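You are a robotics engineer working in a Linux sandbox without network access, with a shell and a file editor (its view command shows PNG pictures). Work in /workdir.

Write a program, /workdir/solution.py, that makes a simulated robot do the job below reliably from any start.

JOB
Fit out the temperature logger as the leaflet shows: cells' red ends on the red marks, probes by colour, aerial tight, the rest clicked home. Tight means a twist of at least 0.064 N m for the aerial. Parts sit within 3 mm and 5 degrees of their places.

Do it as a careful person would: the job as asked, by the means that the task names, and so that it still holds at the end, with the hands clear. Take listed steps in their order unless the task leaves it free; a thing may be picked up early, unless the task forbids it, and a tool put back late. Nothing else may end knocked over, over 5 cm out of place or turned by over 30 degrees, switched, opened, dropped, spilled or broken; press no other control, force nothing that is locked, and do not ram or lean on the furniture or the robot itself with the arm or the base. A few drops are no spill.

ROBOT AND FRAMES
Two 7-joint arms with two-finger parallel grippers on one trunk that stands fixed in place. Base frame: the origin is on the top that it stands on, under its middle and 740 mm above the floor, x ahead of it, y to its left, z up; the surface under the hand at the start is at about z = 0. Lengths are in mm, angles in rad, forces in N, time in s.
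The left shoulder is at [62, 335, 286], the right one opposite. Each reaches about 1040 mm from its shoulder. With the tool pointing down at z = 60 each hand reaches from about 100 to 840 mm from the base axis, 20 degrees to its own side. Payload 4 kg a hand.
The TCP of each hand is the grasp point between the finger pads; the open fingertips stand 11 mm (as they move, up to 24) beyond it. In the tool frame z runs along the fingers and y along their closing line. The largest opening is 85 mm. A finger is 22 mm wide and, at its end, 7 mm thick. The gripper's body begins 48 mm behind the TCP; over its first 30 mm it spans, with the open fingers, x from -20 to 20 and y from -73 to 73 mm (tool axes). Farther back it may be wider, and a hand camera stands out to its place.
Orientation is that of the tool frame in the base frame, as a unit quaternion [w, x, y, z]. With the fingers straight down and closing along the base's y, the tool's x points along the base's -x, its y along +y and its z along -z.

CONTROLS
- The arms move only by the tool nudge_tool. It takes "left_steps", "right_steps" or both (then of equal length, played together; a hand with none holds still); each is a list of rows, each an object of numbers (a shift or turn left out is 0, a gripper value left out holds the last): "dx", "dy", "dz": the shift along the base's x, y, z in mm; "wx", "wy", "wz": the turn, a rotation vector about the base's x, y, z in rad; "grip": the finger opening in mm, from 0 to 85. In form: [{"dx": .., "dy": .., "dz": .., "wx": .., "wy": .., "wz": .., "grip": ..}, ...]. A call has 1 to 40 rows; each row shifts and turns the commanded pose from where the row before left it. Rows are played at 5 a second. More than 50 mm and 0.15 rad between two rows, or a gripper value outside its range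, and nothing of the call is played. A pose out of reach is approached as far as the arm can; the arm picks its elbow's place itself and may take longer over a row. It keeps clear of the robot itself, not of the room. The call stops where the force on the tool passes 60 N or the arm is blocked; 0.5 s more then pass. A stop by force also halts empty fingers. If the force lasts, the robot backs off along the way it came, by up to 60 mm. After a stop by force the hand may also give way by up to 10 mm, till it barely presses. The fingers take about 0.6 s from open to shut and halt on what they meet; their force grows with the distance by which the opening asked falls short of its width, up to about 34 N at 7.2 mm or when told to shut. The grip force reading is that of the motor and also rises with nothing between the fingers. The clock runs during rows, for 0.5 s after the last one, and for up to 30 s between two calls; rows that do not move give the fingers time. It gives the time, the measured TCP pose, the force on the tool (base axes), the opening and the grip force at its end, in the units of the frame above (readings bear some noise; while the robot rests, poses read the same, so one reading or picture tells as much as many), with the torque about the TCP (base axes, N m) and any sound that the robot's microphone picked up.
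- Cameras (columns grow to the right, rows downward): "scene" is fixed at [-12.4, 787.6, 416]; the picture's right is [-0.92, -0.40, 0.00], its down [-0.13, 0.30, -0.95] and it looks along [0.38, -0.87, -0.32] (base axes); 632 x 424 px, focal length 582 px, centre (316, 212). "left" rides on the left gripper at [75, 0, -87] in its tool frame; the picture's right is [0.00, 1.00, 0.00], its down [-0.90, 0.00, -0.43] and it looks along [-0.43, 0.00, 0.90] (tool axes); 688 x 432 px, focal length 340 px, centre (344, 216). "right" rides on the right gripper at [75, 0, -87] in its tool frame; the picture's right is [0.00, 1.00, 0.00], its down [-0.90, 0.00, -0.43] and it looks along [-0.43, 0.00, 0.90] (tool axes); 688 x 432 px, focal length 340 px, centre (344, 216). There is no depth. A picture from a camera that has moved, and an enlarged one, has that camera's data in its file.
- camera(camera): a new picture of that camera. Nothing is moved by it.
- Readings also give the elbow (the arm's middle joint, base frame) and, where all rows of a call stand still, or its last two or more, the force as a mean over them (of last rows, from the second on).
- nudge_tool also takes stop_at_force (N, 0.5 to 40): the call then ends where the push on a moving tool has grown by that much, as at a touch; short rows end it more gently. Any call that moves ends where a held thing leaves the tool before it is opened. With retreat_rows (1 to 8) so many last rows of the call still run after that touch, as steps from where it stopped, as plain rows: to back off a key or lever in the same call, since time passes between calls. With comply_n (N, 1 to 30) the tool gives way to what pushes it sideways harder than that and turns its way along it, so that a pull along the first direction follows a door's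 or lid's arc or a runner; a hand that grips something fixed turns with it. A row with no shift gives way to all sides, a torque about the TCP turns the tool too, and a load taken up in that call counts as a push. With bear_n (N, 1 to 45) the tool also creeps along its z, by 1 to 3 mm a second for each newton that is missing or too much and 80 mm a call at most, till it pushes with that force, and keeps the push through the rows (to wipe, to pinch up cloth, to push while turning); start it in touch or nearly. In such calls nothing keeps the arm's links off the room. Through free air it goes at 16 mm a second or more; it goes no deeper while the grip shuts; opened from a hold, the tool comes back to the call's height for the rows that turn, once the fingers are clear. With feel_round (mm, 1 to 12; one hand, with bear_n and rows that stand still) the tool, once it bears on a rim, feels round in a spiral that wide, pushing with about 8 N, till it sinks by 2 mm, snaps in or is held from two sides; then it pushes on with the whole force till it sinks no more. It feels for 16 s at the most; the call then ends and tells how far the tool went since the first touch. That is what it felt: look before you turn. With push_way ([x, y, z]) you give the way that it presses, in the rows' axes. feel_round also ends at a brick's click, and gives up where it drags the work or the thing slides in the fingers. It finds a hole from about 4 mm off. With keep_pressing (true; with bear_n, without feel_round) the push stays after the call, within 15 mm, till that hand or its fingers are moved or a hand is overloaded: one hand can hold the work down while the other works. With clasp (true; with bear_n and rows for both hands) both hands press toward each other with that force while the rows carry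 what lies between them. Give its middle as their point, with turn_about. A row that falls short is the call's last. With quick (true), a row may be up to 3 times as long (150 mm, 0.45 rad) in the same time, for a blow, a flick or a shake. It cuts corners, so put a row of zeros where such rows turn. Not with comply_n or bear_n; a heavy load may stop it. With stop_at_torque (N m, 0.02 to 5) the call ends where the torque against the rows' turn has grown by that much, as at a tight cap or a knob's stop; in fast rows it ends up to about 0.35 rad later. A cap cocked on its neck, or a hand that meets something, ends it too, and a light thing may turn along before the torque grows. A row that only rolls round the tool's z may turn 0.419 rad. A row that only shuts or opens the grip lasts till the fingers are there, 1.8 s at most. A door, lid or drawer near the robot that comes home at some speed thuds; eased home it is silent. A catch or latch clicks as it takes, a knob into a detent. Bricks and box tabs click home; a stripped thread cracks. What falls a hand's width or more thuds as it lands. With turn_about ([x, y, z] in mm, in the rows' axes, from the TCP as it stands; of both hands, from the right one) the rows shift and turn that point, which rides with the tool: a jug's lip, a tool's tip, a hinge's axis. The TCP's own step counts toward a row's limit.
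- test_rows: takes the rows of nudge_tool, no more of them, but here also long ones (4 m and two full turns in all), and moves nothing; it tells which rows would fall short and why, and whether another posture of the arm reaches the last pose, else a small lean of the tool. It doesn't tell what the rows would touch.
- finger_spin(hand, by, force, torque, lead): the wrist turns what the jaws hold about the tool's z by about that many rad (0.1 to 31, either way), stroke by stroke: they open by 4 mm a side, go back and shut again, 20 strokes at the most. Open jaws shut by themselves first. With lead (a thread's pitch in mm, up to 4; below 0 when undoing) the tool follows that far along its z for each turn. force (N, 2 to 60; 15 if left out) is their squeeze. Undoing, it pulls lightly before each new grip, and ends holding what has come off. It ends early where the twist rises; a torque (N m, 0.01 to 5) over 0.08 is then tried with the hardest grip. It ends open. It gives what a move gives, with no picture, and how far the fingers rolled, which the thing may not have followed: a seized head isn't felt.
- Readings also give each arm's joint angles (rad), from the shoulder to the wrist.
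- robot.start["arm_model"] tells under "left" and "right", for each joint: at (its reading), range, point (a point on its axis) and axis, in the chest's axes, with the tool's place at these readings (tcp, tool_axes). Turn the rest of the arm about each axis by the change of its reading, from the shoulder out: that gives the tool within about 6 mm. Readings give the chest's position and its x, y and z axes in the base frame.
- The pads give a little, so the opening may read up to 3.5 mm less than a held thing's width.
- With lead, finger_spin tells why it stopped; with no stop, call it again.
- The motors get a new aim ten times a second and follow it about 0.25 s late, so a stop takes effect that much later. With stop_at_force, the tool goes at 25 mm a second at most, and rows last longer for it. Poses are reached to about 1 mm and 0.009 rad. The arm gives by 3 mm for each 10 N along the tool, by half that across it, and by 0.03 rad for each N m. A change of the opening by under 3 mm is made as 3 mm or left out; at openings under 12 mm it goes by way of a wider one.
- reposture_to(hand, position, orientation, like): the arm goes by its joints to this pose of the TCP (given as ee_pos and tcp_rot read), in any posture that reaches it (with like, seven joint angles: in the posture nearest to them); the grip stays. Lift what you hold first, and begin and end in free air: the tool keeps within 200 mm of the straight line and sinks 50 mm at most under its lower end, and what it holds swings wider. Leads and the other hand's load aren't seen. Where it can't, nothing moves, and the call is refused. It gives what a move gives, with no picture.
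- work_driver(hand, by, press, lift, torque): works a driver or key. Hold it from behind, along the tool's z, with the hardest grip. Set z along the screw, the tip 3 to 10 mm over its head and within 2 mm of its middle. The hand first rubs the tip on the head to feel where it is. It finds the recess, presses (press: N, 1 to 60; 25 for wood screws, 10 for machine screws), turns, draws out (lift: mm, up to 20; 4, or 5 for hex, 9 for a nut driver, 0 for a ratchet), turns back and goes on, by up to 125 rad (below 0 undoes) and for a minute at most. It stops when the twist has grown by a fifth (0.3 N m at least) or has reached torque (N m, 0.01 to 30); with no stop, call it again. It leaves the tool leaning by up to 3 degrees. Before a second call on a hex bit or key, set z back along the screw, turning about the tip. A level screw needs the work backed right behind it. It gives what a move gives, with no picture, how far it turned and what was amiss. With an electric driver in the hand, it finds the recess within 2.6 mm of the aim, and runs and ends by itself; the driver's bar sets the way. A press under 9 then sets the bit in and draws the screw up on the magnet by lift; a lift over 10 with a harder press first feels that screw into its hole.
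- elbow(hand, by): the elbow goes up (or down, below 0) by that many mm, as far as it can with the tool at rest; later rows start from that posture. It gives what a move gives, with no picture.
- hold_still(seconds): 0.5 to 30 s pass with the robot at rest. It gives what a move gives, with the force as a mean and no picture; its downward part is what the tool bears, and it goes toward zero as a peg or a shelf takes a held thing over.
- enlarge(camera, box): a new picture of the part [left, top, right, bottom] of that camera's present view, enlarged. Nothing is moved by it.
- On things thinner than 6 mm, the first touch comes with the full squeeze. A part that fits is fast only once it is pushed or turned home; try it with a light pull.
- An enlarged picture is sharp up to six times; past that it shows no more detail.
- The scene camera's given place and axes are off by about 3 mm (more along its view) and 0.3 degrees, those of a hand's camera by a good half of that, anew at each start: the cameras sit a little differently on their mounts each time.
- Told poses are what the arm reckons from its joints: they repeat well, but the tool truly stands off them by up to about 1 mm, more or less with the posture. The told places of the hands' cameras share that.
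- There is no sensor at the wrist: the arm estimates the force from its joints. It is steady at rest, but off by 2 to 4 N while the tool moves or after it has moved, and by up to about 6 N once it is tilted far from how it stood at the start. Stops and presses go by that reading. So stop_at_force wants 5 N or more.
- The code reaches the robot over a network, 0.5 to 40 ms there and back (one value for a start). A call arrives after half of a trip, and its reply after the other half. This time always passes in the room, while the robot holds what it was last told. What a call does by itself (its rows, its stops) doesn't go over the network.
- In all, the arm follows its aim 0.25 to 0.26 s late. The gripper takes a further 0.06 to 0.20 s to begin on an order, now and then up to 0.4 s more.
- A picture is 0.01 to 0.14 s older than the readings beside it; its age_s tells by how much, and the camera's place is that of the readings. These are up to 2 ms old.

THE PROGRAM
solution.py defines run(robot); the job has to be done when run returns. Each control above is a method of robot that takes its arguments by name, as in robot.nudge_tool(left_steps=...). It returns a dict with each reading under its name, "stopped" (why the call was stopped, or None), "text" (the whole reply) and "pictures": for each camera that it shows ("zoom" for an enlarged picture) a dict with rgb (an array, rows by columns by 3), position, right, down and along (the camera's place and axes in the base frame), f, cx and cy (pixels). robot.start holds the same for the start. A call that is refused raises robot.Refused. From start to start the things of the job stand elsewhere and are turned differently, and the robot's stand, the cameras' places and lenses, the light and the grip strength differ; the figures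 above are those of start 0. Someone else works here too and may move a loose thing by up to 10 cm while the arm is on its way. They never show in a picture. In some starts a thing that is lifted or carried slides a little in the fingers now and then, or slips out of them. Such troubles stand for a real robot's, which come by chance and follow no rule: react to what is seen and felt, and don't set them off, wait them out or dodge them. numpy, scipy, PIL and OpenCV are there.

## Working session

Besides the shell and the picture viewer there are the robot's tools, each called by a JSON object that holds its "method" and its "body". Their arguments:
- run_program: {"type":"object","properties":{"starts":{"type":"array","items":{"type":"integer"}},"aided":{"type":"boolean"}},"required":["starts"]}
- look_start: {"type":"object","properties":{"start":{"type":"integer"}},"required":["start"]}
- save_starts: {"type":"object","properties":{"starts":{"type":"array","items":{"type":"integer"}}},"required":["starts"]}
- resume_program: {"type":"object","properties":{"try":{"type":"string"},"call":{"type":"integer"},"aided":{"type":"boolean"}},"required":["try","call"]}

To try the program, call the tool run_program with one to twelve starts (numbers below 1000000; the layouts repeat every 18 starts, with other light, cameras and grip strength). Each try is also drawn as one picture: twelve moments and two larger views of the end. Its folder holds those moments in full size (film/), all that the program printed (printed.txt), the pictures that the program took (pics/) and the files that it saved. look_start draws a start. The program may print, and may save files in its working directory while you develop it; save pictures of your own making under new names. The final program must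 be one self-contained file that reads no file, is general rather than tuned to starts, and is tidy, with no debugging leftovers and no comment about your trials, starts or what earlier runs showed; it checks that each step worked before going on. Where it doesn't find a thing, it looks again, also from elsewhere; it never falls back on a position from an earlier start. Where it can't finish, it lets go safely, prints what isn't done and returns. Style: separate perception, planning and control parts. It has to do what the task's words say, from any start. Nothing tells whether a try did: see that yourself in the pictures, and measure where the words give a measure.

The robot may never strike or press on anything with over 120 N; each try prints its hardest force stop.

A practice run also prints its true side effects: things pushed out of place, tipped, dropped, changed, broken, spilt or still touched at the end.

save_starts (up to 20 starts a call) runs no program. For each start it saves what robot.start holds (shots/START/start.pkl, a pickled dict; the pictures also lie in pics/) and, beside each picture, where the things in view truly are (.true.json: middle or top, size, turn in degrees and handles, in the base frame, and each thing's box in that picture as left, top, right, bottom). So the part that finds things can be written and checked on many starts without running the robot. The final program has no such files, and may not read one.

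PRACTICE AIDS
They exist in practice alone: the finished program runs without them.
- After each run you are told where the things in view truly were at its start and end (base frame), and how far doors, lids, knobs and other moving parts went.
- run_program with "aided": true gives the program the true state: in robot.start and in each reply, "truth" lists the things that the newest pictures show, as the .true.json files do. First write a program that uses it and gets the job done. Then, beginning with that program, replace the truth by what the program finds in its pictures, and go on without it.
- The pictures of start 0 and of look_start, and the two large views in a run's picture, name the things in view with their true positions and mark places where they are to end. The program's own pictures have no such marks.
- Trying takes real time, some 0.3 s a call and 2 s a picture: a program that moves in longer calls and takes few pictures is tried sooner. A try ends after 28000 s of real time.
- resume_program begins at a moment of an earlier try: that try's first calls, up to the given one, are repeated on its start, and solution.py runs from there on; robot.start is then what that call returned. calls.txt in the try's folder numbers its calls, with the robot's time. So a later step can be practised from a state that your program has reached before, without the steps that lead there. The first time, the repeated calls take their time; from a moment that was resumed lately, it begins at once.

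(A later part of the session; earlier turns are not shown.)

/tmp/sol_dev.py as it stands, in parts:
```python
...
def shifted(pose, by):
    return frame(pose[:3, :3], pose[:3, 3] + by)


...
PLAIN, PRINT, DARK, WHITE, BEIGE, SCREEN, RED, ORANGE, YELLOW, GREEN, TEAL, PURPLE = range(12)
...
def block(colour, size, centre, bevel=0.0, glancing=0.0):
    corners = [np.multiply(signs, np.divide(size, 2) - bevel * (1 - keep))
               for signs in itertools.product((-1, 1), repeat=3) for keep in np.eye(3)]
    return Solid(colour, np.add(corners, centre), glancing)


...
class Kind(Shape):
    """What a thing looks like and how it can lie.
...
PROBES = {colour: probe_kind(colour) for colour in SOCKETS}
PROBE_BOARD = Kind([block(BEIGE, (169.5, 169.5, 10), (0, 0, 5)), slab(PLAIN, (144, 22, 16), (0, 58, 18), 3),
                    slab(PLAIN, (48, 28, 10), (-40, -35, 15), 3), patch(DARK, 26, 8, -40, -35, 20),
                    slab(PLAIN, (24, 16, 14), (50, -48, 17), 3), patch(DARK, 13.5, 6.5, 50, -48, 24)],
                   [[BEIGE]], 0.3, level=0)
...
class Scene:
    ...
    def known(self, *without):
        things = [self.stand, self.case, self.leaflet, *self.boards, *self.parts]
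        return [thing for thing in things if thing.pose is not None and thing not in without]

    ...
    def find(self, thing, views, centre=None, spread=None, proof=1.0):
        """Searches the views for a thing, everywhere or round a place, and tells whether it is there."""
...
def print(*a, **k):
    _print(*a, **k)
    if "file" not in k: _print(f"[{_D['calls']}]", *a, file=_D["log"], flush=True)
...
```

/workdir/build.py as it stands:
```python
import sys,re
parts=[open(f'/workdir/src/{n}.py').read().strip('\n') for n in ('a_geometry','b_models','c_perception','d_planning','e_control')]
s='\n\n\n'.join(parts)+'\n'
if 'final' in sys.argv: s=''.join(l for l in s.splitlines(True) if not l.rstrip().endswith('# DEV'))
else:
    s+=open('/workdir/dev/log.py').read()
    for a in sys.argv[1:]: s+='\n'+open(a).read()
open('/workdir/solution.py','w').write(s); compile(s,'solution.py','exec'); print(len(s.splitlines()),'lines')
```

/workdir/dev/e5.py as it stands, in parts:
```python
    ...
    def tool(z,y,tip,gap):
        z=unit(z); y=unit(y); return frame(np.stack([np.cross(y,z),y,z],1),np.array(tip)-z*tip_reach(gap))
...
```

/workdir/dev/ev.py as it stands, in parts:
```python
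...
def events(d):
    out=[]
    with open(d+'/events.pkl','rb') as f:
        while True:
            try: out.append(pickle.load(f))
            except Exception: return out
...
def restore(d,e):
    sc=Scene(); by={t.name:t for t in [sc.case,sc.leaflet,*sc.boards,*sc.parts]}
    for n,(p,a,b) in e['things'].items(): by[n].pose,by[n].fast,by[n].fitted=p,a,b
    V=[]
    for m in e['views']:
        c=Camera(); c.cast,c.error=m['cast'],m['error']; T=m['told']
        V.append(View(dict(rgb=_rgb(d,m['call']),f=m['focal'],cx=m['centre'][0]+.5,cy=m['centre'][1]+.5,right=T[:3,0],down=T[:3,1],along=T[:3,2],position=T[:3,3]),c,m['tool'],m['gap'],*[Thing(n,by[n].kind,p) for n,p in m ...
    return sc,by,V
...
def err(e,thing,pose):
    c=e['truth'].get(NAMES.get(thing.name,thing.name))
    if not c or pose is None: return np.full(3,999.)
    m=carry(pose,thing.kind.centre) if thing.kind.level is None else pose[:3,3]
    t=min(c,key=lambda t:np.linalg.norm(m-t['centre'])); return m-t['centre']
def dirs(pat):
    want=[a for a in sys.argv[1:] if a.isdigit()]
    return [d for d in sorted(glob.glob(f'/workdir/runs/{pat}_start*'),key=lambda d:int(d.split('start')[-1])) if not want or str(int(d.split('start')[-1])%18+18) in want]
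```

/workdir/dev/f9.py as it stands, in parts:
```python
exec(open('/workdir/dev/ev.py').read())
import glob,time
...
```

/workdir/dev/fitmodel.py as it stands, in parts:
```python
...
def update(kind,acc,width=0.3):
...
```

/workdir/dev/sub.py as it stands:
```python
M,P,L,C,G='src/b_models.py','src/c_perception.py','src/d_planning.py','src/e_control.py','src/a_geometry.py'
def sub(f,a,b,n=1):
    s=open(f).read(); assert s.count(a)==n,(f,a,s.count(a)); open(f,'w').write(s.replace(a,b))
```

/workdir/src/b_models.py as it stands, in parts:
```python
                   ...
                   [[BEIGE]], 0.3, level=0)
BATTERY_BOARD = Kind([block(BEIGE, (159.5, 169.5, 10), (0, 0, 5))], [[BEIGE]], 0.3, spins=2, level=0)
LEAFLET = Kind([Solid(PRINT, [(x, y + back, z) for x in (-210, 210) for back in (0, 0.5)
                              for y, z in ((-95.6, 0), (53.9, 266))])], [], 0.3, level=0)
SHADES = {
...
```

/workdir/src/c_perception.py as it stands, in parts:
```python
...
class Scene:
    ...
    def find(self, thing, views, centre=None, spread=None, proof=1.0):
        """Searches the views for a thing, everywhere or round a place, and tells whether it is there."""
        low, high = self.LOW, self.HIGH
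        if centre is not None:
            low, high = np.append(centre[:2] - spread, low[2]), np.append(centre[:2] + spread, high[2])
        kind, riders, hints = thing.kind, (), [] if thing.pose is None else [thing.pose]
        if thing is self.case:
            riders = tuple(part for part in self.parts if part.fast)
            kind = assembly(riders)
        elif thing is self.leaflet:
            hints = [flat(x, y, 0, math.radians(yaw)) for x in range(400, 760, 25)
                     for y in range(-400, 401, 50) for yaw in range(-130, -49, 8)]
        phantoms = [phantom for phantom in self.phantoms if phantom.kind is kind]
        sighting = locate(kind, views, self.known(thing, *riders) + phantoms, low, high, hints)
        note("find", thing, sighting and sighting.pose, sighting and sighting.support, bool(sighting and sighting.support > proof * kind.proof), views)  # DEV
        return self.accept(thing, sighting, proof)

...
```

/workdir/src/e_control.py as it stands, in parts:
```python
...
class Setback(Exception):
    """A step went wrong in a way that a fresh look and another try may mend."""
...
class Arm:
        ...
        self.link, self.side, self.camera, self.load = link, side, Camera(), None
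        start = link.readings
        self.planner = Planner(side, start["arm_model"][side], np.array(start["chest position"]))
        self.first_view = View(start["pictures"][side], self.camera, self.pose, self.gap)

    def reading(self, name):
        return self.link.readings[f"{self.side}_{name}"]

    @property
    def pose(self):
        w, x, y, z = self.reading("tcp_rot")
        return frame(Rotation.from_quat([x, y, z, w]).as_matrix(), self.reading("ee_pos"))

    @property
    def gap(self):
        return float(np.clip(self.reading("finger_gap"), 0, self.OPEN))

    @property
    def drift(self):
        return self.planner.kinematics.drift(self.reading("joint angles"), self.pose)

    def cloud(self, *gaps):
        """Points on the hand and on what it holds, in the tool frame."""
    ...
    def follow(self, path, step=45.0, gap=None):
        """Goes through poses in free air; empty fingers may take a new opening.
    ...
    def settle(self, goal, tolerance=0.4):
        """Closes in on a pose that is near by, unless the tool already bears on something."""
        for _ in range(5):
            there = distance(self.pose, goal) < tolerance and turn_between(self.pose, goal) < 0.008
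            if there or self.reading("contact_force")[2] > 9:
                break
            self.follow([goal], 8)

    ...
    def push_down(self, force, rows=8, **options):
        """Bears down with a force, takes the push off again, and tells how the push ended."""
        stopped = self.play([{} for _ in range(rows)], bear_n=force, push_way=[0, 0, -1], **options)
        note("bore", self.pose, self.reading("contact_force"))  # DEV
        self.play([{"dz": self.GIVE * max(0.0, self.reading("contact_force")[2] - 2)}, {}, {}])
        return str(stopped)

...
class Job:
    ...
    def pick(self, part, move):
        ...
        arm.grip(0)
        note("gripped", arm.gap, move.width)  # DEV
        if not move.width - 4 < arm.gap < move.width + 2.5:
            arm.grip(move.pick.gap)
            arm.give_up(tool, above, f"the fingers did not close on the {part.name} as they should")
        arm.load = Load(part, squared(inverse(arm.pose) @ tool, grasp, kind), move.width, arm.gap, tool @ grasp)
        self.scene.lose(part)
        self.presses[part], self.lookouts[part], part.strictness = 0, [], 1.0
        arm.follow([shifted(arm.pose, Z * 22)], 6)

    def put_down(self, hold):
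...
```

View /workdir/view/x.jpg

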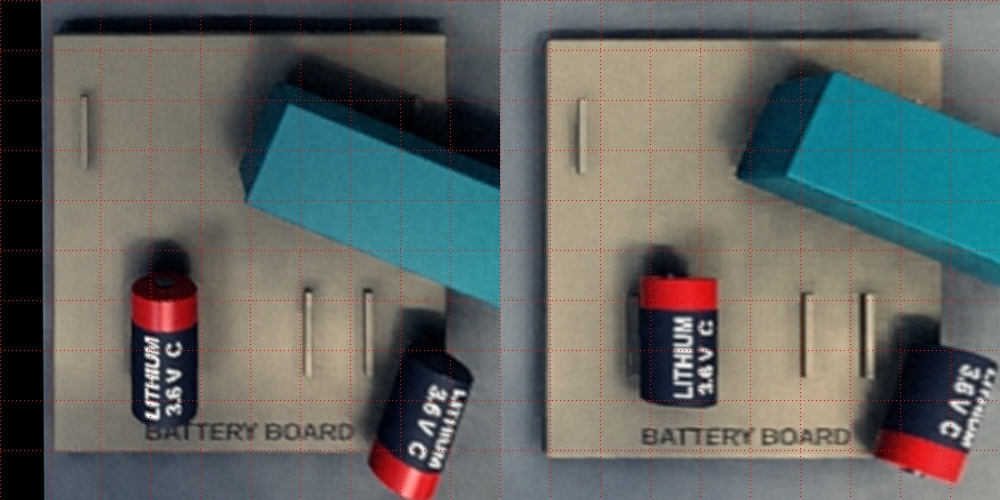

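```bash
cd /workdir && python - <<'E'
exec(open('dev/sub.py').read())
sub(M,'''BATTERY_BOARD = Kind([block(BEIGE, (159.5, 169.5, 10), (0, 0, 5))], [[BEIGE]], 0.3, spins=2, level=0)''',
'''BATTERY_BOARD = Kind([block(BEIGE, (159.5, 169.5, 10), (0, 0, 5))]
                     + [block(PLAIN, (29, 37, 4.5), (x, y, 12.25)) for x in (-35, 35) for y in (-33.5, 33.5)],
                     [[BEIGE]], 0.3, spins=2, level=0)''')
sub(C,'''        arm.follow([shifted(arm.pose, Z * 22)], 6)
''','''        push = arm.push
        arm.follow([shifted(arm.pose, Z * 22)], 6)
        if arm.push < min(push, 0) - 5.2:
            arm.planner.shunned.append(tool)
            raise Setback(f"something heavy comes along with the {part.name}")
''')
sub(C,'''    @property
    def drift(self):''','''    @property
    def push(self):
        """The upward force on the tool."""
        return self.reading("contact_force")[2]

    @property
    def drift(self):''')
sub(C,'''self.reading("contact_force")[2] > 9''','self.push > 9')
sub(C,'''max(0.0, self.reading("contact_force")[2] - 2)''','max(0.0, self.push - 2)')
E
python build.py; awk -F'[][ ]' '$2>=195 && $2<=330' runs/031_start119/log.txt | grep -v "parked\|reposture" | cut -c1-170; echo; awk -F'[][ ]' '$2>=335 && $2<=430' runs/031_start120/log.txt | grep -v "parked\|reposture" | cut -c1-200
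```

```text
2370 lines
[195 315s] reply nudge_tool snap None {} 
[195 315s] bore [375.  141.6  65.8]r[-169.3   60.4   -0.7] [-3.5, 2.2, 16.9] 
[196 316s] pushed [ 0.5 -0.3  1.4] [-0.8, 0.5, 5.3] 1 
[207 325s] track case [322.3 120.9  27. ] tilt0 0.65 True <3v> ERR[-1.  -2.6] #41
[207 325s] track second cell [375.8 140.8  48.9] tilt90 0.76 True <3v> ERR[ 0.8 -1.2 -0.1] #42
[207 325s] misfit second cell 0.53 0.92 0.00 True 
[216 334s] find cover [446.1 366.8  25.5] tilt0 0.67 True <3v> ERR[ 0.1 -0.2 -0.5] #43
[216 334s] track probe board [370.  351.1  12.5] tilt0 0.21 False <3v> ERR[ 23.  515.1] #44
[216 334s] find probe board [370.1 351.1  12.5] tilt0 0.21 False <3v> ERR[ 23.1 515.1] #45
[216 334s] misfit cover 227.72 -25.46 0.44 False 
[216 334s] move cover left w42 cost 0.59 (0.00,0.15) lean 0,0 gaps 54,54 to [353.2 159.   35. ] 
[219 344s] track cover [447.1 366.6  25.5] tilt0 0.71 True <1v> ERR[ 1.1 -0.4 -0.5] #46
[222 350s] pick at cover [-0.1 -0.4 -0.1]r[ 0.1 -0.1 -0. ] [0.0, -0.4, 0.6] 
[223 351s] gripped 41.60 42 
[230 360s] in hand cover firm [ 1.  -0.4  0.7] ry0.0 0.59 ERR[-1.  -0.6 -1.5] slid [-2.  -0.5  1.5] ry0.1 0.59 ERR[ 1.3 -2.6 -2.3]  #47
[230 360s] track case [322.1 120.9  27.1] tilt0 0.79 True <2v> ERR[-1.1 -2.6] #48
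[230 360s] aim [-1.3  0.3 -1.2]r[-0.   0.   0.1] 
[239 372s] touch [-0.4 -0.   0.9] [-0.9, 1.1, 3.1] 
[240 374s] reply nudge_tool snap None {} 
[240 374s] bore [353.8 158.6  62.2]r[ 60.4 169.4   0. ] [-4.8, 4.2, 20.2] 
[241 376s] pushed [-0.6  0.3 -0.4] [-2.5, 3.0, 7.2] 1 
[252 386s] find probe board [370.  351.   11.2] tilt0 0.31 True <3v> ERR[ 23. 515.] #49
[265 406s] find probe board [370.  351.4  12.3] tilt0 0.26 False <3v> ERR[ 23.  515.4] #50
[274 416s] find probe board [202.1 128.8  13. ] tilt0 0.01 False <3v> ERR[-144.9  292.8] #51
[296 440s] track memory stick [388.6 -55.6   9.2] tilt74 0.67 True <6v> ERR[-0.4 -0.6  0.2] #52
[296 440s] track purple probe [ 404.8 -181.6   55.4] tilt0 0.49 True <3v> ERR[-0.2  0.4  0.4] #53
[296 440s] track green probe [ 403.2 -105.7   56.1] tilt0 0.58 True <6v> ERR[0.2 0.3 1.1] #54
[296 440s] track yellow probe [ 405.3 -219.5   55.8] tilt0 0.52 True <3v> ERR[-0.7  0.5  0.8] #55
[296 440s] track red probe [ 404.  -143.4   55.7] tilt0 0.55 True <4v> ERR[0.  0.6 0.7] #56
[296 440s] track battery board [ 345.7 -162.7    3.8] tilt0 0.46 True <4v> ERR[ -24.3 -508.7] #57
[296 440s] track display [ 350.9 -101.9   21.4] tilt29 0.48 True <6v> ERR[-0.1  0.1 -0.6] #58
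[296 440s] track aerial [ 351.1 -214.7   52. ] tilt0 0.84 True <4v> ERR[ 0.1 -0.7 -1. ] #59
[296 440s] find probe board [ 346.8 -209.9   12.7] tilt0 0.18 False <6v> ERR[ -0.2 -45.9] #60
[316 465s] track memory stick [389.2 -55.8   9.3] tilt78 0.63 True <6v> ERR[ 0.2 -0.8  0.3] #61
[316 465s] track purple probe [ 404.8 -181.5   56.4] tilt0 0.49 True <3v> ERR[-0.2  0.5  1.4] #62
[316 465s] track green probe [ 403.2 -105.8   56.1] tilt0 0.59 True <5v> ERR[0.2 0.2 1.1] #63
[316 465s] track yellow probe [ 404.8 -219.2   55.7] tilt0 0.51 True <3v> ERR[-1.2  0.8  0.7] #64
[316 465s] track red probe [ 404.1 -143.7   56.7] tilt0 0.55 True <5v> ERR[0.1 0.3 1.7] #65
[316 465s] track battery board [ 345.6 -160.7    3.8] tilt0 0.46 True <4v> ERR[ -24.4 -506.7] #66
[316 465s] track display [ 351.  -101.8   21.3] tilt29 0.48 True <5v> ERR[ 0.   0.2 -0.7] #67
[316 465s] track aerial [ 351.2 -213.2   53.2] tilt0 0.86 True <4v> ERR[0.2 0.8 0.2] #68
[316 465s] find probe board [606.6 -56.7  13. ] tilt0 0.13 False <6v> ERR[259.6 107.3] #69
[325 478s] track case [322.4 121.2  27. ] tilt0 0.70 True <3v> ERR[-0.9 -2.4] #70
[325 478s] track cover [353.3 159.2  51.5] tilt0 0.65 True <3v> ERR[ 0.3 -0.8 -0.5] #71
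[325 478s] misfit cover 0.07 0.51 0.00 True 

[339 486s] find memory stick [ 440.6 -340.3    7. ] tilt91 0.58 True <3v> ERR[-0.4 -0.3  1. ] #60
[339 486s] misfit memory stick 407.79 -41.03 1.68 False 
[339 486s] move memory stick right w19 cost 3.68 (0.78,0.77) lean 58,34 gaps 31,31 to [309.9  46.   36.6] 
[342 495s] track memory stick [ 440.  -340.6    7. ] tilt91 0.64 True <1v> ERR[-1.  -0.6  1. ] #61
[346 501s] pick at memory stick [ 0.  -0.5 -0.4]r[0.1 0.2 0.1] [-2.7, 0.2, 0.6] 
[347 502s] gripped 19.50 19 
[354 515s] in hand memory stick firm [-0.4 -0.2 -0.3] ry-0.0 0.58 ERR[ 0.4 -0.1  1.6] slid [ 1.6 -0.2  2.5] ry0.0 0.26 ERR[ 0.6 -0.1 -1.8]  #62
[354 515s] track case [302.9  75.7  28.2] tilt0 0.51 True <2v> ERR[0.8 0.3] #63
[354 515s] aim [-0.4 -0.2  0.7]r[-0.  -0.2  0. ] 
[362 525s] touch [-0.6  0.6 12.5] [-0.2, 1.7, 2.3] 
[363 531s] reply nudge_tool None stopped in row 3 (right hand): it sank and bears again, or is held from two sides; the commanded pose is now the measured one {'the right tool went since the first tou
[363 531s] bore [334.3  54.9  73.7]r[162.5  27.9 -56. ] [1.4, 4.4, 0.6] 
[364 532s] felt [6.7 2.8 5.6] [1.6, 4.2, 0.3] 0 
[365 534s] bore [335.1  55.1  72.8]r[162.   27.7 -57.4] [0.7, 0.1, 20.2] 
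[366 535s] pushed [6.9 3.  5.1] [1.6, 0.0, 8.3] 0 
[367 544s] reply nudge_tool None stopped in row 3 (right hand): it sank and bears again, or is held from two sides; the commanded pose is now the measured one {'the right tool went since the first tou
[367 544s] bore [335.2  52.7  73.6]r[164.3  28.6 -57.7] [3.5, 1.0, 0.8] 
[368 545s] felt [7.5 0.6 5.5] [3.7, 1.1, 0.6] 0 
[379 556s] track case [303.4  75.9  28.4] tilt0 0.68 True <3v> ERR[1.3 0.5] #64
[379 556s] find memory stick [312.7  45.7  54.9] tilt7 0.76 True <3v> ERR[-0.3 -0.3  0.9] #65
[379 556s] misfit memory stick 2.91 6.89 0.13 False 
[391 580s] bore [311.2  45.8  99.1]r[105.8 145.5   1.1] [-2.1, 5.9, 32.6] 
[392 581s] pressed memory stick [ 0.5 -0.2 -2.7] 
[403 596s] track case [303.4  75.6  28.6] tilt0 0.70 True <3v> ERR[1.3 0.3] #66
[403 596s] track memory stick [309.9  46.   53.2] tilt0 0.58 True <3v> ERR[-0.1 -1.   1.2] #67
[403 596s] misfit memory stick 0.28 4.96 0.01 True 
[413 615s] reply nudge_tool snap None {} 
[413 615s] bore [310.6  44.8  93.5]r[-105.  -146.    -0.5] [-3.7, 6.0, 31.6] 
[414 616s] pressed memory stick [ 1.2 -1.8 -5.9] 
[425 628s] track case [303.4  75.6  28.6] tilt0 0.72 True <3v> ERR[1.3 0.2] #68
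[425 628s] track memory stick [309.8  45.9  48.1] tilt0 0.59 True <3v> ERR[-0.2 -0.1  1.1] #69
[425 628s] misfit memory stick 0.33 -0.02 0.01 True 
```

```bash
cd /workdir && python - <<'E'
exec(open('dev/sub.py').read())
sub(P,'''        """Searches the views for a thing, everywhere or round a place, and tells whether it is there."""
        low, high = self.LOW, self.HIGH
''','''        """Searches the views for a thing, everywhere or round a place, and tells whether it is there.

        The two boards look much alike, so the probes' board is looked for where the probes are.
        """
        low, high = self.LOW, self.HIGH
        probes = [part.middle for part in self.known() if part.kind in PROBES.values() and not part.fast]
        if thing.kind is PROBE_BOARD and len(probes) > 1:
            centre, spread = np.median(probes, axis=0), 130
''')
E
python build.py; cat > dev/f10.py <<'E'
exec(open('/workdir/dev/ev.py').read())
for d in dirs(os.environ.get('PAT','031')):
    EV=events(d); fs=[e for e in EV if e['name']=='probe board' and e['what']=='find']
    e=fs[0]; sc,by,V=restore(d,e); out=[]
    for name in ('probe board','battery board'):
        th=by[name]; res={}
        def note(tag,thing,pose,support,found,views): res.update(pose=pose,support=support)
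        sc.find(th,V); out.append((err(e,th,res['pose'])[:2].round(1).tolist(),res['support'] and round(float(res['support']),2)))
    print(d[-12:],out,flush=True)
E
PAT='031' python dev/f10.py & PAT='029' python dev/f10.py; wait
```

```text
2376 lines
029_start113 [([-1.1, 0.1], 0.42), ([-0.1, 0.5], 0.3)]
031_start119 [([-1.4, -0.1], 0.48), ([-1.2, 0.9], 0.46)]
029_start114 [([-33.2, 4.5], 0.24), ([-1.8, 0.7], 0.43)]
031_start120 [([-37.6, -1.2], 0.22), ([-10.3, -500.0], 0.34)]
031_start121 [([-37.8, -3.5], 0.26), ([-3.0, -479.6], 0.34)]
029_start115 [([0.4, -0.2], 0.48), ([0.1, 0.9], 0.41)]
031_start122 [([-0.1, 0.1], 0.45), ([0.1, 0.8], 0.41)]
029_start116 [([0.3, 1.2], 0.48), ([-0.1, 2.6], 0.35)]
031_start123 [([-0.9, -0.7], 0.44), ([-0.8, -0.0], 0.45)]
029_start117 [([-0.9, -0.1], 0.51), ([-0.4, 1.7], 0.46)]
031_start124 [([-24.8, 2.5], 0.22), ([-0.4, -521.0], 0.31)]
029_start118 [([1.5, 1.0], 0.47), ([0.1, 1.1], 0.35)]
```

```bash
cd /workdir && sed -n 1,328p src/c_perception.py
```

```text
# =====================================================================================
# Perception
# =====================================================================================

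HUES = {RED: (357, 9, 14), ORANGE: (19, 8, 13), YELLOW: (42, 10, 15), GREEN: (138, 22, 32),
        TEAL: (189, 12, 20), PURPLE: (276, 22, 34)}


def likeness(pixels):
    """How well pixels fit each colour, from 0 to 1. The fourth channel is the light round about."""
    red, green, blue, around = np.moveaxis(pixels, -1, 0)
    hue, saturation, value = cv2.split(cv2.cvtColor(pixels[..., :3].copy(), cv2.COLOR_RGB2HSV))
    vivid = ramp(saturation * value / (value + 15), 0.33, 0.52)
    warmth = (red - blue) / (red + blue + 20) - 0.125 * np.log((value + 1) / 130)
    greenness = (green - 0.7 * red - 0.3 * blue) / (value + 20)
    relative = (value + 10) / (around + 10)
    like = np.empty((PURPLE + 1, *value.shape), np.float32)
    for colour, (middle, inner, outer) in HUES.items():
        like[colour] = vivid * ramp(np.abs((hue - middle + 180) % 360 - 180), outer, inner)
    dark = np.maximum(ramp(value, 45, 25), ramp(relative, 0.75, 0.5) * ramp(value, 115, 75))
    like[DARK] = dark * (1 - like[RED:].max(0))
    like[WHITE] = like[PRINT] = ramp(relative, 0.85, 1.15) * (1 - vivid)
    like[SCREEN] = ramp(greenness, 0.02, 0.06) * (1 - vivid) * (1 - dark)
    like[BEIGE] = ramp(warmth, 0.03, 0.09) * (1 - vivid) * (1 - like[SCREEN]) * (1 - dark)
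    like[PLAIN] = 0.7 - 0.4 * vivid
    return like


class Camera:
    """What has been learnt about one hand's camera: its colour cast and its error of mounting."""

    def __init__(self):
        self.cast = np.ones(3, np.float32)
        self.error = np.eye(4)

    def balance(self, views):
        """Takes the middle colour of the table top for grey."""
        pixels = np.concatenate([view.rgb[:270:4, 120:560:4].reshape(-1, 3) for view in views])
        pixels = pixels[(pixels.mean(1) > 60) & (pixels.max(1) < 235)].astype(np.float32)
        if len(pixels):
            self.cast = np.median(pixels / pixels.mean(1, keepdims=True), axis=0)


class View:
    """One picture of a hand's camera, with the place of the camera, the fingers and their load."""

    def __init__(self, picture, camera, tool, gap, held=None):
        self.rgb, self.camera, self.focal = picture["rgb"], camera, picture["f"]
        self.centre = np.array([picture["cx"], picture["cy"]]) - 0.5
        self.told = frame(np.transpose([picture[k] for k in ("right", "down", "along")]),
                          picture["position"])
        self.tool = tool
        self.hand = [Thing("fingers", fingers(round(gap)), tool)] + ([held] if held else [])

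    @property
    def pose(self):
        return self.told @ self.camera.error

    def project(self, points):
        pose = self.pose
        local = (points - pose[:3, 3]) @ pose[:3, :3]
        return self.centre + self.focal * local[..., :2] / np.maximum(local[..., 2:], 1)

    def contains(self, places, margin=0):
        return np.all((places > margin) & (places < np.array(self.rgb.shape[1::-1]) - 1 - margin), -1)

    def scale(self, points):
        """Pixels to the millimetre at the points."""
        return self.focal / np.maximum((points - self.pose[:3, 3]) @ self.pose[:3, 2], 1)

    def pixels(self):
        colours = cv2.GaussianBlur(self.rgb / self.camera.cast, (0, 0), 0.6)
        small = cv2.resize(colours.max(2), None, fx=1 / 8, fy=1 / 8, interpolation=cv2.INTER_AREA)
        around = cv2.GaussianBlur(small, (0, 0), 25 * self.focal / max(self.told[2, 3], 150) / 8)
        return np.dstack([colours, cv2.resize(around, self.rgb.shape[1::-1])])

    def colours(self):
        half = cv2.resize(self.pixels, None, fx=0.5, fy=0.5, interpolation=cv2.INTER_AREA)
        like, grey = likeness(half), half[..., :3].mean(2)
        lines = ramp(cv2.morphologyEx(grey, cv2.MORPH_BLACKHAT, disc(2)) / (grey + 30), 0.06, 0.15)
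        like[PRINT] = ramp(cv2.GaussianBlur(lines, (0, 0), 6), 0.01, 0.07)
        glare = ramp(half[..., :3].min(2), 190, 230)
        return np.maximum(2 * like - 1, 0.8 * glare - 1).astype(np.float16)

    def shadow(self, solids, pose):
        """The part of the half-size picture that the solids cover."""
        mask = np.zeros(self.colours.shape[1:], np.uint8)
        for solid in solids:
            points = carry(pose, solid.corners if solid.radius < 100 else solid.wires(40))
            points = points[self.scale(points) < self.focal / 15]
            if len(points) > 2:
                corners = (self.project(points) / 2).round().astype(np.int32)
                cv2.fillConvexPoly(mask, cv2.convexHull(corners), 1)
        return cv2.dilate(mask, disc(2)) > 0

    def evidence(self, palette, others):
        """For each colour, a half-size map from -1 to 1 that leaves out what others account for."""
        screens = self.hand + [thing for thing in others if thing.kind in (LEAFLET, STAND)]
        unseen = np.any([self.shadow(thing.kind.solids, thing.pose) for thing in screens], axis=0)
        maps = np.where(unseen, 0, self.colours[palette]).astype(np.float32)
        for colour, shown in zip(palette, maps):
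            for thing in others:
                alike = [solid for solid in thing.kind.solids if colour in (solid.colour, PRINT)]
                taken = self.shadow(alike, thing.pose)
                if colour == DARK and thing.kind in SHADES:
                    taken |= self.shadow(SHADES[thing.kind], thing.pose)
                shown[taken] = np.minimum(shown[taken], -0.2)
            if colour == DARK:
                np.minimum(shown, 0.5, out=shown)
        maps[:, [0, -1]] = maps[:, :, [0, -1]] = 0
        return maps


class Search:
    """A rough search for one kind of thing, by where its colours show in several views."""

    def __init__(self, kind, views, others):
        self.kind, self.views = kind, views
        self.palette, self.codes = np.unique(kind.flecks[3], return_inverse=True)
        self.maps = [view.evidence(self.palette, others) for view in views]
        self.random = np.random.default_rng(0)

    @staticmethod
    def _cells(view, maps, points):
        places = (view.project(points) / 2 + 0.25).astype(np.int32)
        return np.clip(places[..., 1], 0, maps.shape[1] - 1), np.clip(places[..., 0], 0, maps.shape[2] - 1)

    def score(self, poses):
        """The area over which each pose agrees with the pictures, less that where it doesn't."""
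        if len(poses) > 300:
            return np.concatenate([self.score(poses[i:i + 300]) for i in range(0, len(poses), 300)])
        points, normals, areas, _ = self.kind.flecks
        turned_back = poses[:, :3, :3].transpose(0, 2, 1)
        places = points @ turned_back + poses[:, None, :3, 3]
        total = np.zeros(len(poses))
        for view, maps in zip(self.views, self.maps):
            eyes = (turned_back @ (view.pose[:3, 3] - poses[:, :3, 3])[..., None])[..., 0]
            facing = np.maximum(unit(eyes - self.kind.centre) @ normals.T, 0)
            total += (facing * maps[(self.codes, *self._cells(view, maps, places))]) @ areas
        return total - np.abs(total) * ramp(self._lowest(poses), -3, -15)

    def _lowest(self, poses):
        return (poses[:, 2, :3] @ self.kind.corners.T).min(1) + poses[:, 2, 3]

    def peaks(self, key, low, high):
        """The places between two corners where the key colours stand out in most views."""
        grain = max(np.median(np.ptp(solid.corners, axis=0)) / 3
                    for solid in self.kind.solids if solid.colour in key)
        step = max(grain / 2, (high - low)[:2].max() / 250)
        grid = np.stack(np.meshgrid(*(np.arange(a, b, d) for a, b, d in zip(
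            low, high, (step, step, 9))), indexing="ij"), -1)
        shown = np.array([maps[np.isin(self.palette, key)].max(0)[self._cells(view, maps, grid)]
                          for view, maps in zip(self.views, self.maps)])
        votes = np.maximum(shown, 0).sum(0) ** 2 / (1 + np.abs(shown).sum(0))
        near, far = (gaussian_filter(votes, (size / step, size / step, 0.7), mode="nearest")
                     for size in (grain, 3 * grain))
        votes = near - 0.8 * far
        best = votes.max(2)
        rows, columns = np.nonzero((best >= cv2.dilate(best, disc(3))) & (best > 0.02 * best.max()))
        order = np.argsort(-best[rows, columns])[:8 if DARK in key else 4]
        return [grid[i, j, votes[i, j].argmax()] for i, j in zip(rows[order], columns[order])]

    def guesses(self, key, place):
        """Every way of lying that puts the key colours on the place."""
        points, normals, areas, colours = self.kind.flecks
        poses = []
        for rest in self.kind.rests:
            weights = areas * np.isin(colours, key) * np.maximum(normals @ rest[2] + 0.5, 1e-6)
            anchor = weights @ points / weights.sum()
            spun = self.kind.is_round and abs(rest[2, 2]) > 0.9
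            count = 1 if spun else 24 if self.kind.level is None else 72
            for yaw in np.arange(count) * math.tau / count:
                rotation = rot(Z * yaw) @ rest
                poses.append(frame(rotation, place - rotation @ anchor))
        return poses

    def climb(self, poses, widths, tries):
        """Improves poses by trying small random changes of them."""
        freedom = np.array([1, 1, 1, 1, 1, 1] if self.kind.level is None else [1, 1, 0, 0, 0, 1])
        sizes = freedom * np.repeat([1, 1 / self.kind.radius], 3) * max(1, self.kind.radius / 60)
        for width in widths:
            changes = self.random.normal(size=(len(poses), tries, 6)) * sizes * width
            changes[:, 0] = 0
            trials = changed(np.repeat(poses, tries, 0), changes.reshape(-1, 6), self.kind.centre)
            order = np.argsort(-self.score(trials).reshape(-1, tries))[:, :tries // 8, None]
            poses = changed(poses, np.take_along_axis(changes, order, 1).mean(1), self.kind.centre)
        return poses

    def distinct(self, poses, count):
        """The best of the poses, no two of them alike."""
        poses, chosen = poses[np.argsort(-self.score(poses))], []
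        while len(poses) and len(chosen) < count:
            chosen.append(poses[0])
            poses = poses[mismatch(self.kind, poses[0], poses) > 0.35 * self.kind.radius]
        return np.array(chosen)

    def best(self, guesses, count):
        poses = np.array(guesses)
        if self.kind.level is None:
            poses[:, 2, 3] -= np.minimum(self._lowest(poses), 0)
        else:
            poses[:, 2, 3] = self.kind.level
        for share, widths, tries in ((8, (6, 4), 24), (2, (4, 3, 2, 1.5, 1), 40)):
            poses = self.climb(self.distinct(poses, share * count), widths, tries)
        return self.distinct(poses, count)


def changed(poses, changes, pivot):
    """Each pose after its change: a shift, and a turn about a point of its own frame."""
    after = poses.copy()
    after[:, :3, :3] = Rotation.from_rotvec(changes[:, 3:]).as_matrix() @ poses[:, :3, :3]
    after[:, :3, 3] += changes[:, :3] + (poses - after)[:, :3, :3] @ pivot
    return after


def mismatch(kind, pose, others):
    """About how far the points of a thing lie apart in two poses, its symmetry allowed for."""
    relative = inverse(pose) @ others
    cosine = relative[..., 2, 2] if kind.is_round else np.max(
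        [np.trace(relative @ twin, axis1=-2, axis2=-1) / 2 - 1 for twin in kind.twins], axis=0)
    apart = relative[..., :3, :] @ np.append(kind.centre, 1) - kind.centre
    return np.linalg.norm(apart, axis=-1) + 0.7 * kind.radius * np.arccos(np.clip(cosine, -1, 1))


def first_met(things, eye, points):
    """The distance and colour of what lies first on the lines from the eye through the points."""
    directions = unit(points - eye)
    reach, colour = np.full(len(points), np.inf), np.full(len(points), NOTHING)
    for thing in things:
        hit, met = thing.kind.cast(carry(inverse(thing.pose), eye), directions @ thing.pose[:3, :3])
        colour = np.where(hit < reach, met, colour)
        reach = np.minimum(hit, reach)
    return reach, colour


class Outline:
    """The edges that a thing in a given pose should show in a view."""

    def __init__(self, kind, pose, view, others):
        eye = view.pose[:3, 3]
        spacing = max(min(kind.radius / 22, 3), 2 / view.scale(carry(pose, kind.centre)))
        pieces = []
        for solid in kind.solids:
            points, edges = solid.outline(carry(inverse(pose), eye), spacing)
            points, centre = carry(pose, points), carry(pose, solid.centre)
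            outward = unit(np.cross(edges @ pose[:3, :3].T, points - eye))
            outward *= np.sign(np.einsum("ij,ij->i", outward, points - centre))[:, None]
            pieces.append((points, outward, np.full(len(points), solid.colour)))
        points, outward, inside = (np.concatenate(column) for column in zip(*pieces))
        framed = view.contains(view.project(points), 4)
        points, outward, inside = points[framed], outward[framed], inside[framed]
        probes = np.concatenate([points - 0.3 * outward, points + 0.6 * outward])
        own, own_colour = (v.reshape(2, -1) for v in first_met([Thing("", kind, pose)], eye, probes))
        others = [thing for thing in view.hand if thing.kind is not kind] + others
        met, colour = (v.reshape(2, -1) for v in first_met(others, eye, probes))
        reach = np.linalg.norm(points - eye, axis=1)
        outside = np.where(own[1] < met[1] + 2, own_colour[1],
                           np.where(colour[1] == inside, inside, NOTHING))
        in_sight = (own_colour[0] == inside) & (own[0] > reach - 5) & (met.min(0) > reach - 4)
        keep = in_sight & (outside != inside)
        self.view, self.spacing = view, spacing
        self.length = spacing * (in_sight if kind.solids[0].glancing else keep).sum()
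        self.points, self.outward = points[keep], outward[keep]
        self.inside, self.outside = inside[keep], outside[keep]

    def match(self, reach):
        """For each point the three best edges within the reach: how far outward, and how good."""
        if not len(self.points):
            return np.zeros((0, 3)), np.zeros((0, 3))
        view, index = self.view, np.arange(len(self.points))
        places = view.project(self.points)
        along = unit(view.project(self.points + np.cross(
            self.outward, unit(self.points - view.pose[:3, 3]))) - places)
        across = along[:, ::-1] * (1, -1)
        scale = np.einsum("ij,ij->i", view.project(self.points + self.outward) - places, across)
        across, scale = across * np.sign(scale)[:, None], np.maximum(np.abs(scale), 1e-3)
        half = math.ceil(reach * np.median(scale)) + 1
        steps = np.arange(-half - 3, half + 4)
        lines = (places[:, None] + steps[:, None] * across[:, None]).astype(np.float32)
        profile = sum(cv2.remap(view.pixels, lines + (side * along[:, None]).astype(np.float32), None,
                                cv2.INTER_LINEAR, borderMode=cv2.BORDER_REPLICATE)
                      for side in (-1.5, 0, 1.5)) / 3
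        slope = np.linalg.norm(profile[:, 4:-2, :3] - profile[:, 2:-4, :3], axis=2)
        contrast = slope / (profile[:, 3:-3, :3].mean(2) + 25)
        like = likeness(profile)
        inner = like[self.inside, index]
        outer = np.where((self.outside > PRINT)[:, None], like[self.outside, index],
                         np.where((self.inside == PLAIN)[:, None], 1, 1 - inner))
        quality = (contrast / (contrast + 0.15) * (0.1 + 0.9 * inner[:, :-6])
                   * (0.3 + 0.7 * outer[:, 6:]))
        padded = np.pad(slope, ((0, 0), (1, 1)), constant_values=1e6)
        quality *= (slope >= padded[:, :-2]) & (slope > padded[:, 2:])
        best, index = np.argsort(-quality, axis=1)[:, :3], index[:, None]
        before, at, after = (padded[index, best + k] for k in range(3))
        fine = np.clip((after - before) / np.maximum(4 * at - 2 * before - 2 * after, 1e-6), -0.5, 0.5)
        return (steps[3:-3][best] + fine) / scale[:, None], quality[index, best]


@dataclass
class Sighting:
    """A pose with its support: how well the edges in sight bear it out, and how long they are."""
    pose: np.ndarray
    support: float
    length: float

    @property
    def merit(self):
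        return (self.support - 0.2) * self.length


def judge(kind, pose, views, others):
    total = judged = length = 0.0
    for view in views:
        outline = Outline(kind, pose, view, others)
        tolerance = 0.5 + 1 / view.scale(carry(pose, kind.centre))
        offsets, quality = outline.match(1.5 * tolerance)
        total += outline.spacing * (quality / (1 + (offsets / tolerance) ** 4)).max(1).sum()
        judged += outline.spacing * len(offsets)
        length += outline.length
    return Sighting(pose, total / max(judged, 2 * kind.radius), length)


def leeway(shifts, turns, axes=None):
    """The stiffness with which a fit is held to its first guess, from how far off that may be."""
```

```bash
cd /workdir && sed -n 1,270p src/b_models.py; grep -h "find .* board" runs/031*/log.txt runs/029*/log.txt | awk '$2 ~ /^(8|9|10|11)[0-9]s/' | cut -c1-110
```

```text
# =====================================================================================
# Models
# =====================================================================================

PLAIN, PRINT, DARK, WHITE, BEIGE, SCREEN, RED, ORANGE, YELLOW, GREEN, TEAL, PURPLE = range(12)
NOTHING = -1


class Solid:
    """A convex body of one colour. A very thin one stands for a printed mark.

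    A glossy face loses its colour when it is seen at less than the glancing angle.
    """

    def __init__(self, colour, corners, glancing=0.0):
        hull = ConvexHull(corners)
        self.colour, self.glancing = colour, glancing
        self.corners = hull.points[hull.vertices]
        self.centre = (self.corners.min(0) + self.corners.max(0)) / 2
        self.radius = np.linalg.norm(self.corners - self.centre, axis=1).max()
        self.triangles = hull.points[hull.simplices]
        self.planes, self.face_of = np.unique(hull.equations.round(5) + 0.0, axis=0,
                                              return_inverse=True)
        pairs = [(i, k, j) for i, others in enumerate(hull.neighbors) for k, j in enumerate(others)
                 if self.face_of[i] < self.face_of[j]]
        self.edges = np.array([np.delete(self.triangles[i], k, axis=0) for i, k, _ in pairs])
        self.edge_faces = np.array([self.face_of[[i, j]] for i, _, j in pairs])

    def heights(self, points):
        """How far points lie above the plane of each face."""
        return points @ self.planes[:, :3].T + self.planes[:, 3]

    def cast(self, origins, directions):
        """How far each ray goes before it enters the solid; infinite where it misses."""
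        slope = directions @ self.planes[:, :3].T
        slope[np.abs(slope) < 1e-9] = 1e-9
        reach = -self.heights(origins) / slope
        enter = np.where(slope < 0, reach, 0).max(1)
        return np.where(enter < np.where(slope > 0, reach, np.inf).min(1), enter, np.inf)

    def skin(self, spacing):
        """Points spread evenly over the surface, with their normals and the area of each."""
        a, b, c = self.triangles.transpose(1, 0, 2)
        areas = np.cumsum(np.linalg.norm(np.cross(b - a, c - a), axis=1) / 2)
        count = max(10, int(areas[-1] / spacing ** 2))
        steps = np.arange(count) + 0.5
        which = np.searchsorted(areas, steps * areas[-1] / count)
        u, v = np.outer((0.7548777, 0.5698403), steps)[..., None] % 1
        u, v = np.where(u + v > 1, (1 - u, 1 - v), (u, v))
        points = a[which] + u * (b - a)[which] + v * (c - a)[which]
        return points, self.planes[self.face_of[which], :3], np.full(count, areas[-1] / count)

    def wires(self, spacing):
        """Points along all edges."""
        return np.concatenate([np.linspace(a, b, 2 + int(np.linalg.norm(b - a) / spacing))
                               for a, b in self.edges])

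    def outline(self, eye, spacing):
        """Points on the outline as seen from the eye, and the direction of the edge at each."""
        facing = self.heights(eye)[self.edge_faces] > self.glancing * np.linalg.norm(eye - self.centre)
        starts, ends = self.edges[facing[:, 0] != facing[:, 1]].transpose(1, 0, 2)
        seen = np.linalg.norm(np.cross(ends - starts, unit(starts - eye)), axis=1)
        if not len(seen):
            return np.empty((0, 3)), np.empty((0, 3))
        total = np.cumsum(seen)
        marks = np.arange(spacing / 2, total[-1], spacing)
        which = np.searchsorted(total, marks)
        share = ((total[which] - marks) / seen[which])[:, None]
        return ends[which] + share * (starts - ends)[which], unit(ends - starts)[which]


def block(colour, size, centre, bevel=0.0, glancing=0.0):
    corners = [np.multiply(signs, np.divide(size, 2) - bevel * (1 - keep))
               for signs in itertools.product((-1, 1), repeat=3) for keep in np.eye(3)]
    return Solid(colour, np.add(corners, centre), glancing)


def slab(colour, size, centre, radius):
    """A block whose upright edges are rounded."""
    width, depth, height = np.divide(size, 2) - (radius, radius, 0)
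    arc = [(width + radius * math.cos(a), depth + radius * math.sin(a), height)
           for a in np.linspace(0, math.pi / 2, 4)]
    return Solid(colour, [np.multiply(signs, point) + centre for point in arc
                          for signs in itertools.product((-1, 1), repeat=3)])


def turned(colour, profile, x=0.0, y=0.0, sides=24):
    """A solid of revolution about an upright axis; the profile lists radius and height."""
    angles = (np.arange(sides) + 0.5) * math.tau / sides
    grow = 1 + (math.pi / sides) ** 2 / 3
    return Solid(colour, [(x + grow * r * math.cos(a), y + grow * r * math.sin(a), z)
                          for r, z in profile for a in angles])


def patch(colour, width, depth, x, y, z):
    return block(colour, (width, depth, 0.04), (x, y, z + 0.02))


def spot(colour, diameter, x, y, z):
    return turned(colour, [(diameter / 2, z), (diameter / 2, z + 0.04)], x, y)


class Shape:
    """Solids that move as one."""

    def __init__(self, solids):
        self.solids = solids
        self.corners = np.concatenate([solid.corners for solid in solids])
        self.centre = (self.corners.min(0) + self.corners.max(0)) / 2
        self.radius = np.linalg.norm(self.corners - self.centre, axis=1).max()

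    def cast(self, origins, directions):
        """The distance and the colour of what each ray meets first."""
        origins = np.broadcast_to(origins, directions.shape)
        reach, colour = np.full(len(directions), np.inf), np.full(len(directions), NOTHING)
        close = np.flatnonzero(passes_near(self, origins, directions))
        for solid in self.solids if len(close) else ():
            rays = close[passes_near(solid, origins[close], directions[close])]
            if len(rays):
                hit = solid.cast(origins[rays], directions[rays])
                first = hit < reach[rays]
                reach[rays[first]], colour[rays[first]] = hit[first], solid.colour
        return reach, colour

    def holds(self, points, margin=0.0):
        """Which points lie inside, or within the margin."""
        return np.any([solid.heights(points).max(1) < margin for solid in self.solids], axis=0)

    def cloud(self):
        """Surface points, close enough for checks on room."""
        step = max(3.0, self.radius / 20)
        return thinned(np.concatenate([solid.wires(step) for solid in self.solids]
                                      + [solid.skin(1.5 * step)[0] for solid in self.solids]), step / 3)


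def passes_near(body, origins, directions):
    offset = body.centre - origins
    along = np.einsum("ij,ij->i", offset, directions)
    return np.einsum("ij,ij->i", offset, offset) - along ** 2 < body.radius ** 2


def thinned(points, spacing):
    return points[np.unique((points / spacing).round(), axis=0, return_index=True)[1]]


def tip_reach(gap):
    """How far the fingertips stand beyond the TCP."""
    return math.sqrt(57.1 ** 2 - (gap / 2 - 5.6) ** 2) - 32.9


def link(half_width, radius, start, end):
    """A bar of the finger linkage between two (y, z) points."""
    ring = [(radius * math.cos(a), radius * math.sin(a)) for a in np.arange(8) * math.tau / 8]
    return Solid(DARK, [(x, y + dy, z + dz) for x in (-half_width, half_width)
                        for y, z in (start, end) for dy, dz in ring])


HAND_BODY = Shape([
    block(DARK, (40, 84, 52), (0, 0, -74)), block(DARK, (24, 44, 38), (-45, 0, -102)),
    block(DARK, (30, 32, 32), (81, 0, -98)), block(DARK, (35, 32, 20), (52, 0, -115)),
    block(DARK, (52, 90, 35), (56, 0, -152)), turned(DARK, [(38, -100), (38, -145)], sides=12),
    turned(DARK, [(48, -145), (56, -300), (56, -360)], sides=12)])


@functools.cache
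def fingers(gap):
    """Both fingers with their linkages, in the tool frame; the gap is a whole number."""
    tip, solids = tip_reach(gap), []
    for side in (-1, 1):
        face = side * gap / 2
        elbow = (face + side * 27, tip - 49)
        knuckle = (side * (57.5 + 0.1 * gap), -63.5 - 0.29 * gap)
        pad = [(x * width, face + side * y, tip - z) for x in (-1, 1) for y in (0, 7)
               for width, z in ((9.5, 0), (11, 1.5), (11, 37.5))]
        solids += [Solid(DARK, pad), block(DARK, (15, 5.5, 42), (0, face + side * 9.75, tip - 28)),
                   link(19.5, 6.5, (face + side * 6.5, tip - 43), (side * 13, -78)),
                   link(13, 6, (face + side * 6.5, tip - 43), elbow),
                   link(13, 6, elbow, knuckle), link(13, 6, knuckle, (side * 30, -85))]
    return Shape(solids)


STAND = Shape([turned(PLAIN, [(58, 0), (58, 800)], 60, y, 12) for y in (-330, 330)]
              + [turned(PLAIN, [(54, 0), (54, 45), (45, 85)], sides=12),
                 block(PLAIN, (182, 62, 32), (-27, 0, 94)),
                 Solid(PLAIN, [(x + back, y, z) for x in (-20, 20) for y in (-20, 20)
                               for back, z in ((0, 100), (-150, 800))])])
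WALL = Shape([block(PLAIN, (400, 1600, 800), (200, 0, 400))])
UNKNOWN = Shape([block(PLAIN, (500, 1200, 270), (550, 0, 135))])


@dataclass
class Handling:
    """How a part is held and fitted.

    grips: the axes along which the jaws can close on it, each with its width there.
    parks: the directions that may point down when it is laid on the bare table, the best first.
    depth: how far over its seat it can first meet the case.
    entry: how far over its seat it meets nothing if it is well aimed.
    force: the push that takes it home.  lean: the most that the hand may lean while it is fitted.
    top: the point that the fingertips press on, and their opening for that.
    spare_grips: less firm grips, good only for getting it out of a tight place.
    """
    grips: tuple
    parks: tuple
    depth: float
    entry: float
    force: float
    lean: float
    top: tuple
    spare_grips: tuple = ()


class Kind(Shape):
    """What a thing looks like and how it can lie.

    keys: groups of colours that it is first picked out by.  proof: the support that a sighting needs.
    downs: the directions, in its own frame, that point down when it rests.
    spins: how many turns about its z leave it looking the same.
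    level: the height of its frame, for a thing that always stands flat on the table.
    """

    def __init__(self, solids, keys, proof, downs=(-Z,), spins=1, handling=None, level=None):
        super().__init__(solids)
        self.keys, self.proof, self.handling, self.level = keys, proof, handling, level
        self.downs = unit(downs)
        self.rests = [rot_between(down, -Z) for down in self.downs]
        self.twins = np.array([flat(0, 0, 0, k * math.tau / spins) for k in range(spins)])
        self.is_round = spins > 4

    def underside(self, pose):
        """Of the directions that can point down at rest, the one that does so most in the pose."""
        downs = np.concatenate([carry(twin, self.downs) for twin in self.twins])
        return downs[(downs @ pose[2, :3]).argmin()]

    def unrolled(self, pose):
        """The pose with a round part's roll taken out."""
        if self.is_round:
            return pose @ flat(0, 0, 0, math.atan2(-pose[2, 1], -pose[2, 0]))
        return pose

    def levelled(self, pose):
        """The nearest pose in which the thing could rest on a level top."""
        pose = self.unrolled(pose)
        return turned_about(pose, rot_between(pose[:3, :3] @ self.underside(pose), -Z), self.centre)

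    def slant(self, pose):
        """How far the thing is turned from that pose of rest."""
        return turn_between(self.levelled(pose), self.unrolled(pose))

    def nearest_twin(self, pose, like):
        """Of the poses that look the same as the first, the one turned least from the second."""
        relative = pose[:3, :3].T @ like[:3, :3]
        spin = math.atan2(relative[1, 0] - relative[0, 1], relative[0, 0] + relative[1, 1])
        step = 1e-6 if self.is_round else math.tau / len(self.twins)
        return pose @ flat(0, 0, 0, step * round(spin / step))

    def flecks(self):
        """Open surface points: their places, normals, areas and colours."""
        parts = []
        for solid in self.solids:
            points, normals, areas = solid.skin(min(self.radius / 6, solid.radius / 2.5))
            keep = ~self.holds(points + 0.02 * normals) & (solid.colour != PLAIN)
            parts.append((points[keep], normals[keep], areas[keep],
                          np.full(keep.sum(), solid.colour)))
        return [np.concatenate(column) for column in zip(*parts)]

[62 97s] find probe board [368.9 352.   12.9] tilt0 0.38 True <6v> ERR[ 21.9 516. ] #13
[62 97s] find battery board [ 345.5 -160.     4.2] tilt0 0.48 True <6v> ERR[ -24.5 -506. ] #14
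[63 99s] find probe board [ 307.8 -156.    13.4] tilt0 0.47 True <6v> ERR[-0.2 -1. ] #13
[63 99s] find battery board [318.  348.9   5.8] tilt0 0.63 True <6v> ERR[-0.  -0.1] #14
[63 93s] find probe board [ 274.4 -246.8   13.7] tilt0 0.49 True <6v> ERR[-0.6  0.2] #13
[63 93s] find battery board [276.6 237.5   5.6] tilt0 0.50 True <6v> ERR[-0.4  1.5] #14
[60 87s] find probe board [ 300.9 -261.9   13.7] tilt0 0.45 True <6v> ERR[-0.1  0.1] #13
[60 87s] find battery board [311.  249.7   5.6] tilt0 0.62 True <6v> ERR[0.  0.7] #14
[62 99s] find probe board [ 310.1 -214.7   12.8] tilt0 0.44 True <6v> ERR[-0.9 -0.7] #13
[62 99s] find battery board [312.2 305.    4.3] tilt0 0.55 True <6v> ERR[-0.8 -0. ] #14
[58 82s] find probe board [ 327.2 -163.5   13.6] tilt0 0.45 True <6v> ERR[0.2 0.5] #13
[58 82s] find battery board [328.2 362.6   5.3] tilt0 0.61 True <6v> ERR[0.2 0.6] #14
[64 118s] find probe board [ 295.8 -211.9   14. ] tilt0 0.42 True <6v> ERR[-1.2  0.1] #13
[64 118s] find battery board [313.4 327.6   5.4] tilt0 0.36 True <6v> ERR[-0.6  0.6] #14
[66 114s] find probe board [ 351.9 -157.8   12.8] tilt0 0.50 True <6v> ERR[-1.1  0.2] #13
[66 114s] find battery board [355.2 362.7   5.3] tilt0 0.65 True <6v> ERR[-1.8  0.7] #14
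[60 101s] find probe board [ 358.4 -326.2   12.6] tilt0 0.49 True <6v> ERR[ 0.4 -0.2] #13
[60 101s] find battery board [364.1 204.    4. ] tilt0 0.63 True <6v> ERR[0.1 1. ] #14
[63 113s] find probe board [ 358.3 -153.8   13. ] tilt0 0.48 True <6v> ERR[0.3 1.2] #13
[63 113s] find battery board [369.9 352.6   5.2] tilt0 0.53 True <6v> ERR[-0.1  2.6] #14
[65 114s] find probe board [ 355.1 -269.1   12.9] tilt0 0.51 True <6v> ERR[-0.9 -0.1] #13
[65 114s] find battery board [348.6 239.7   5.1] tilt0 0.55 True <6v> ERR[-0.4  1.7] #14
[64 107s] find probe board [ 359.5 -147.    14. ] tilt0 0.47 True <6v> ERR[1.5 1. ] #13
[64 107s] find battery board [365.  351.5   6.8] tilt0 0.49 True <6v> ERR[0.  1.5] #14
```

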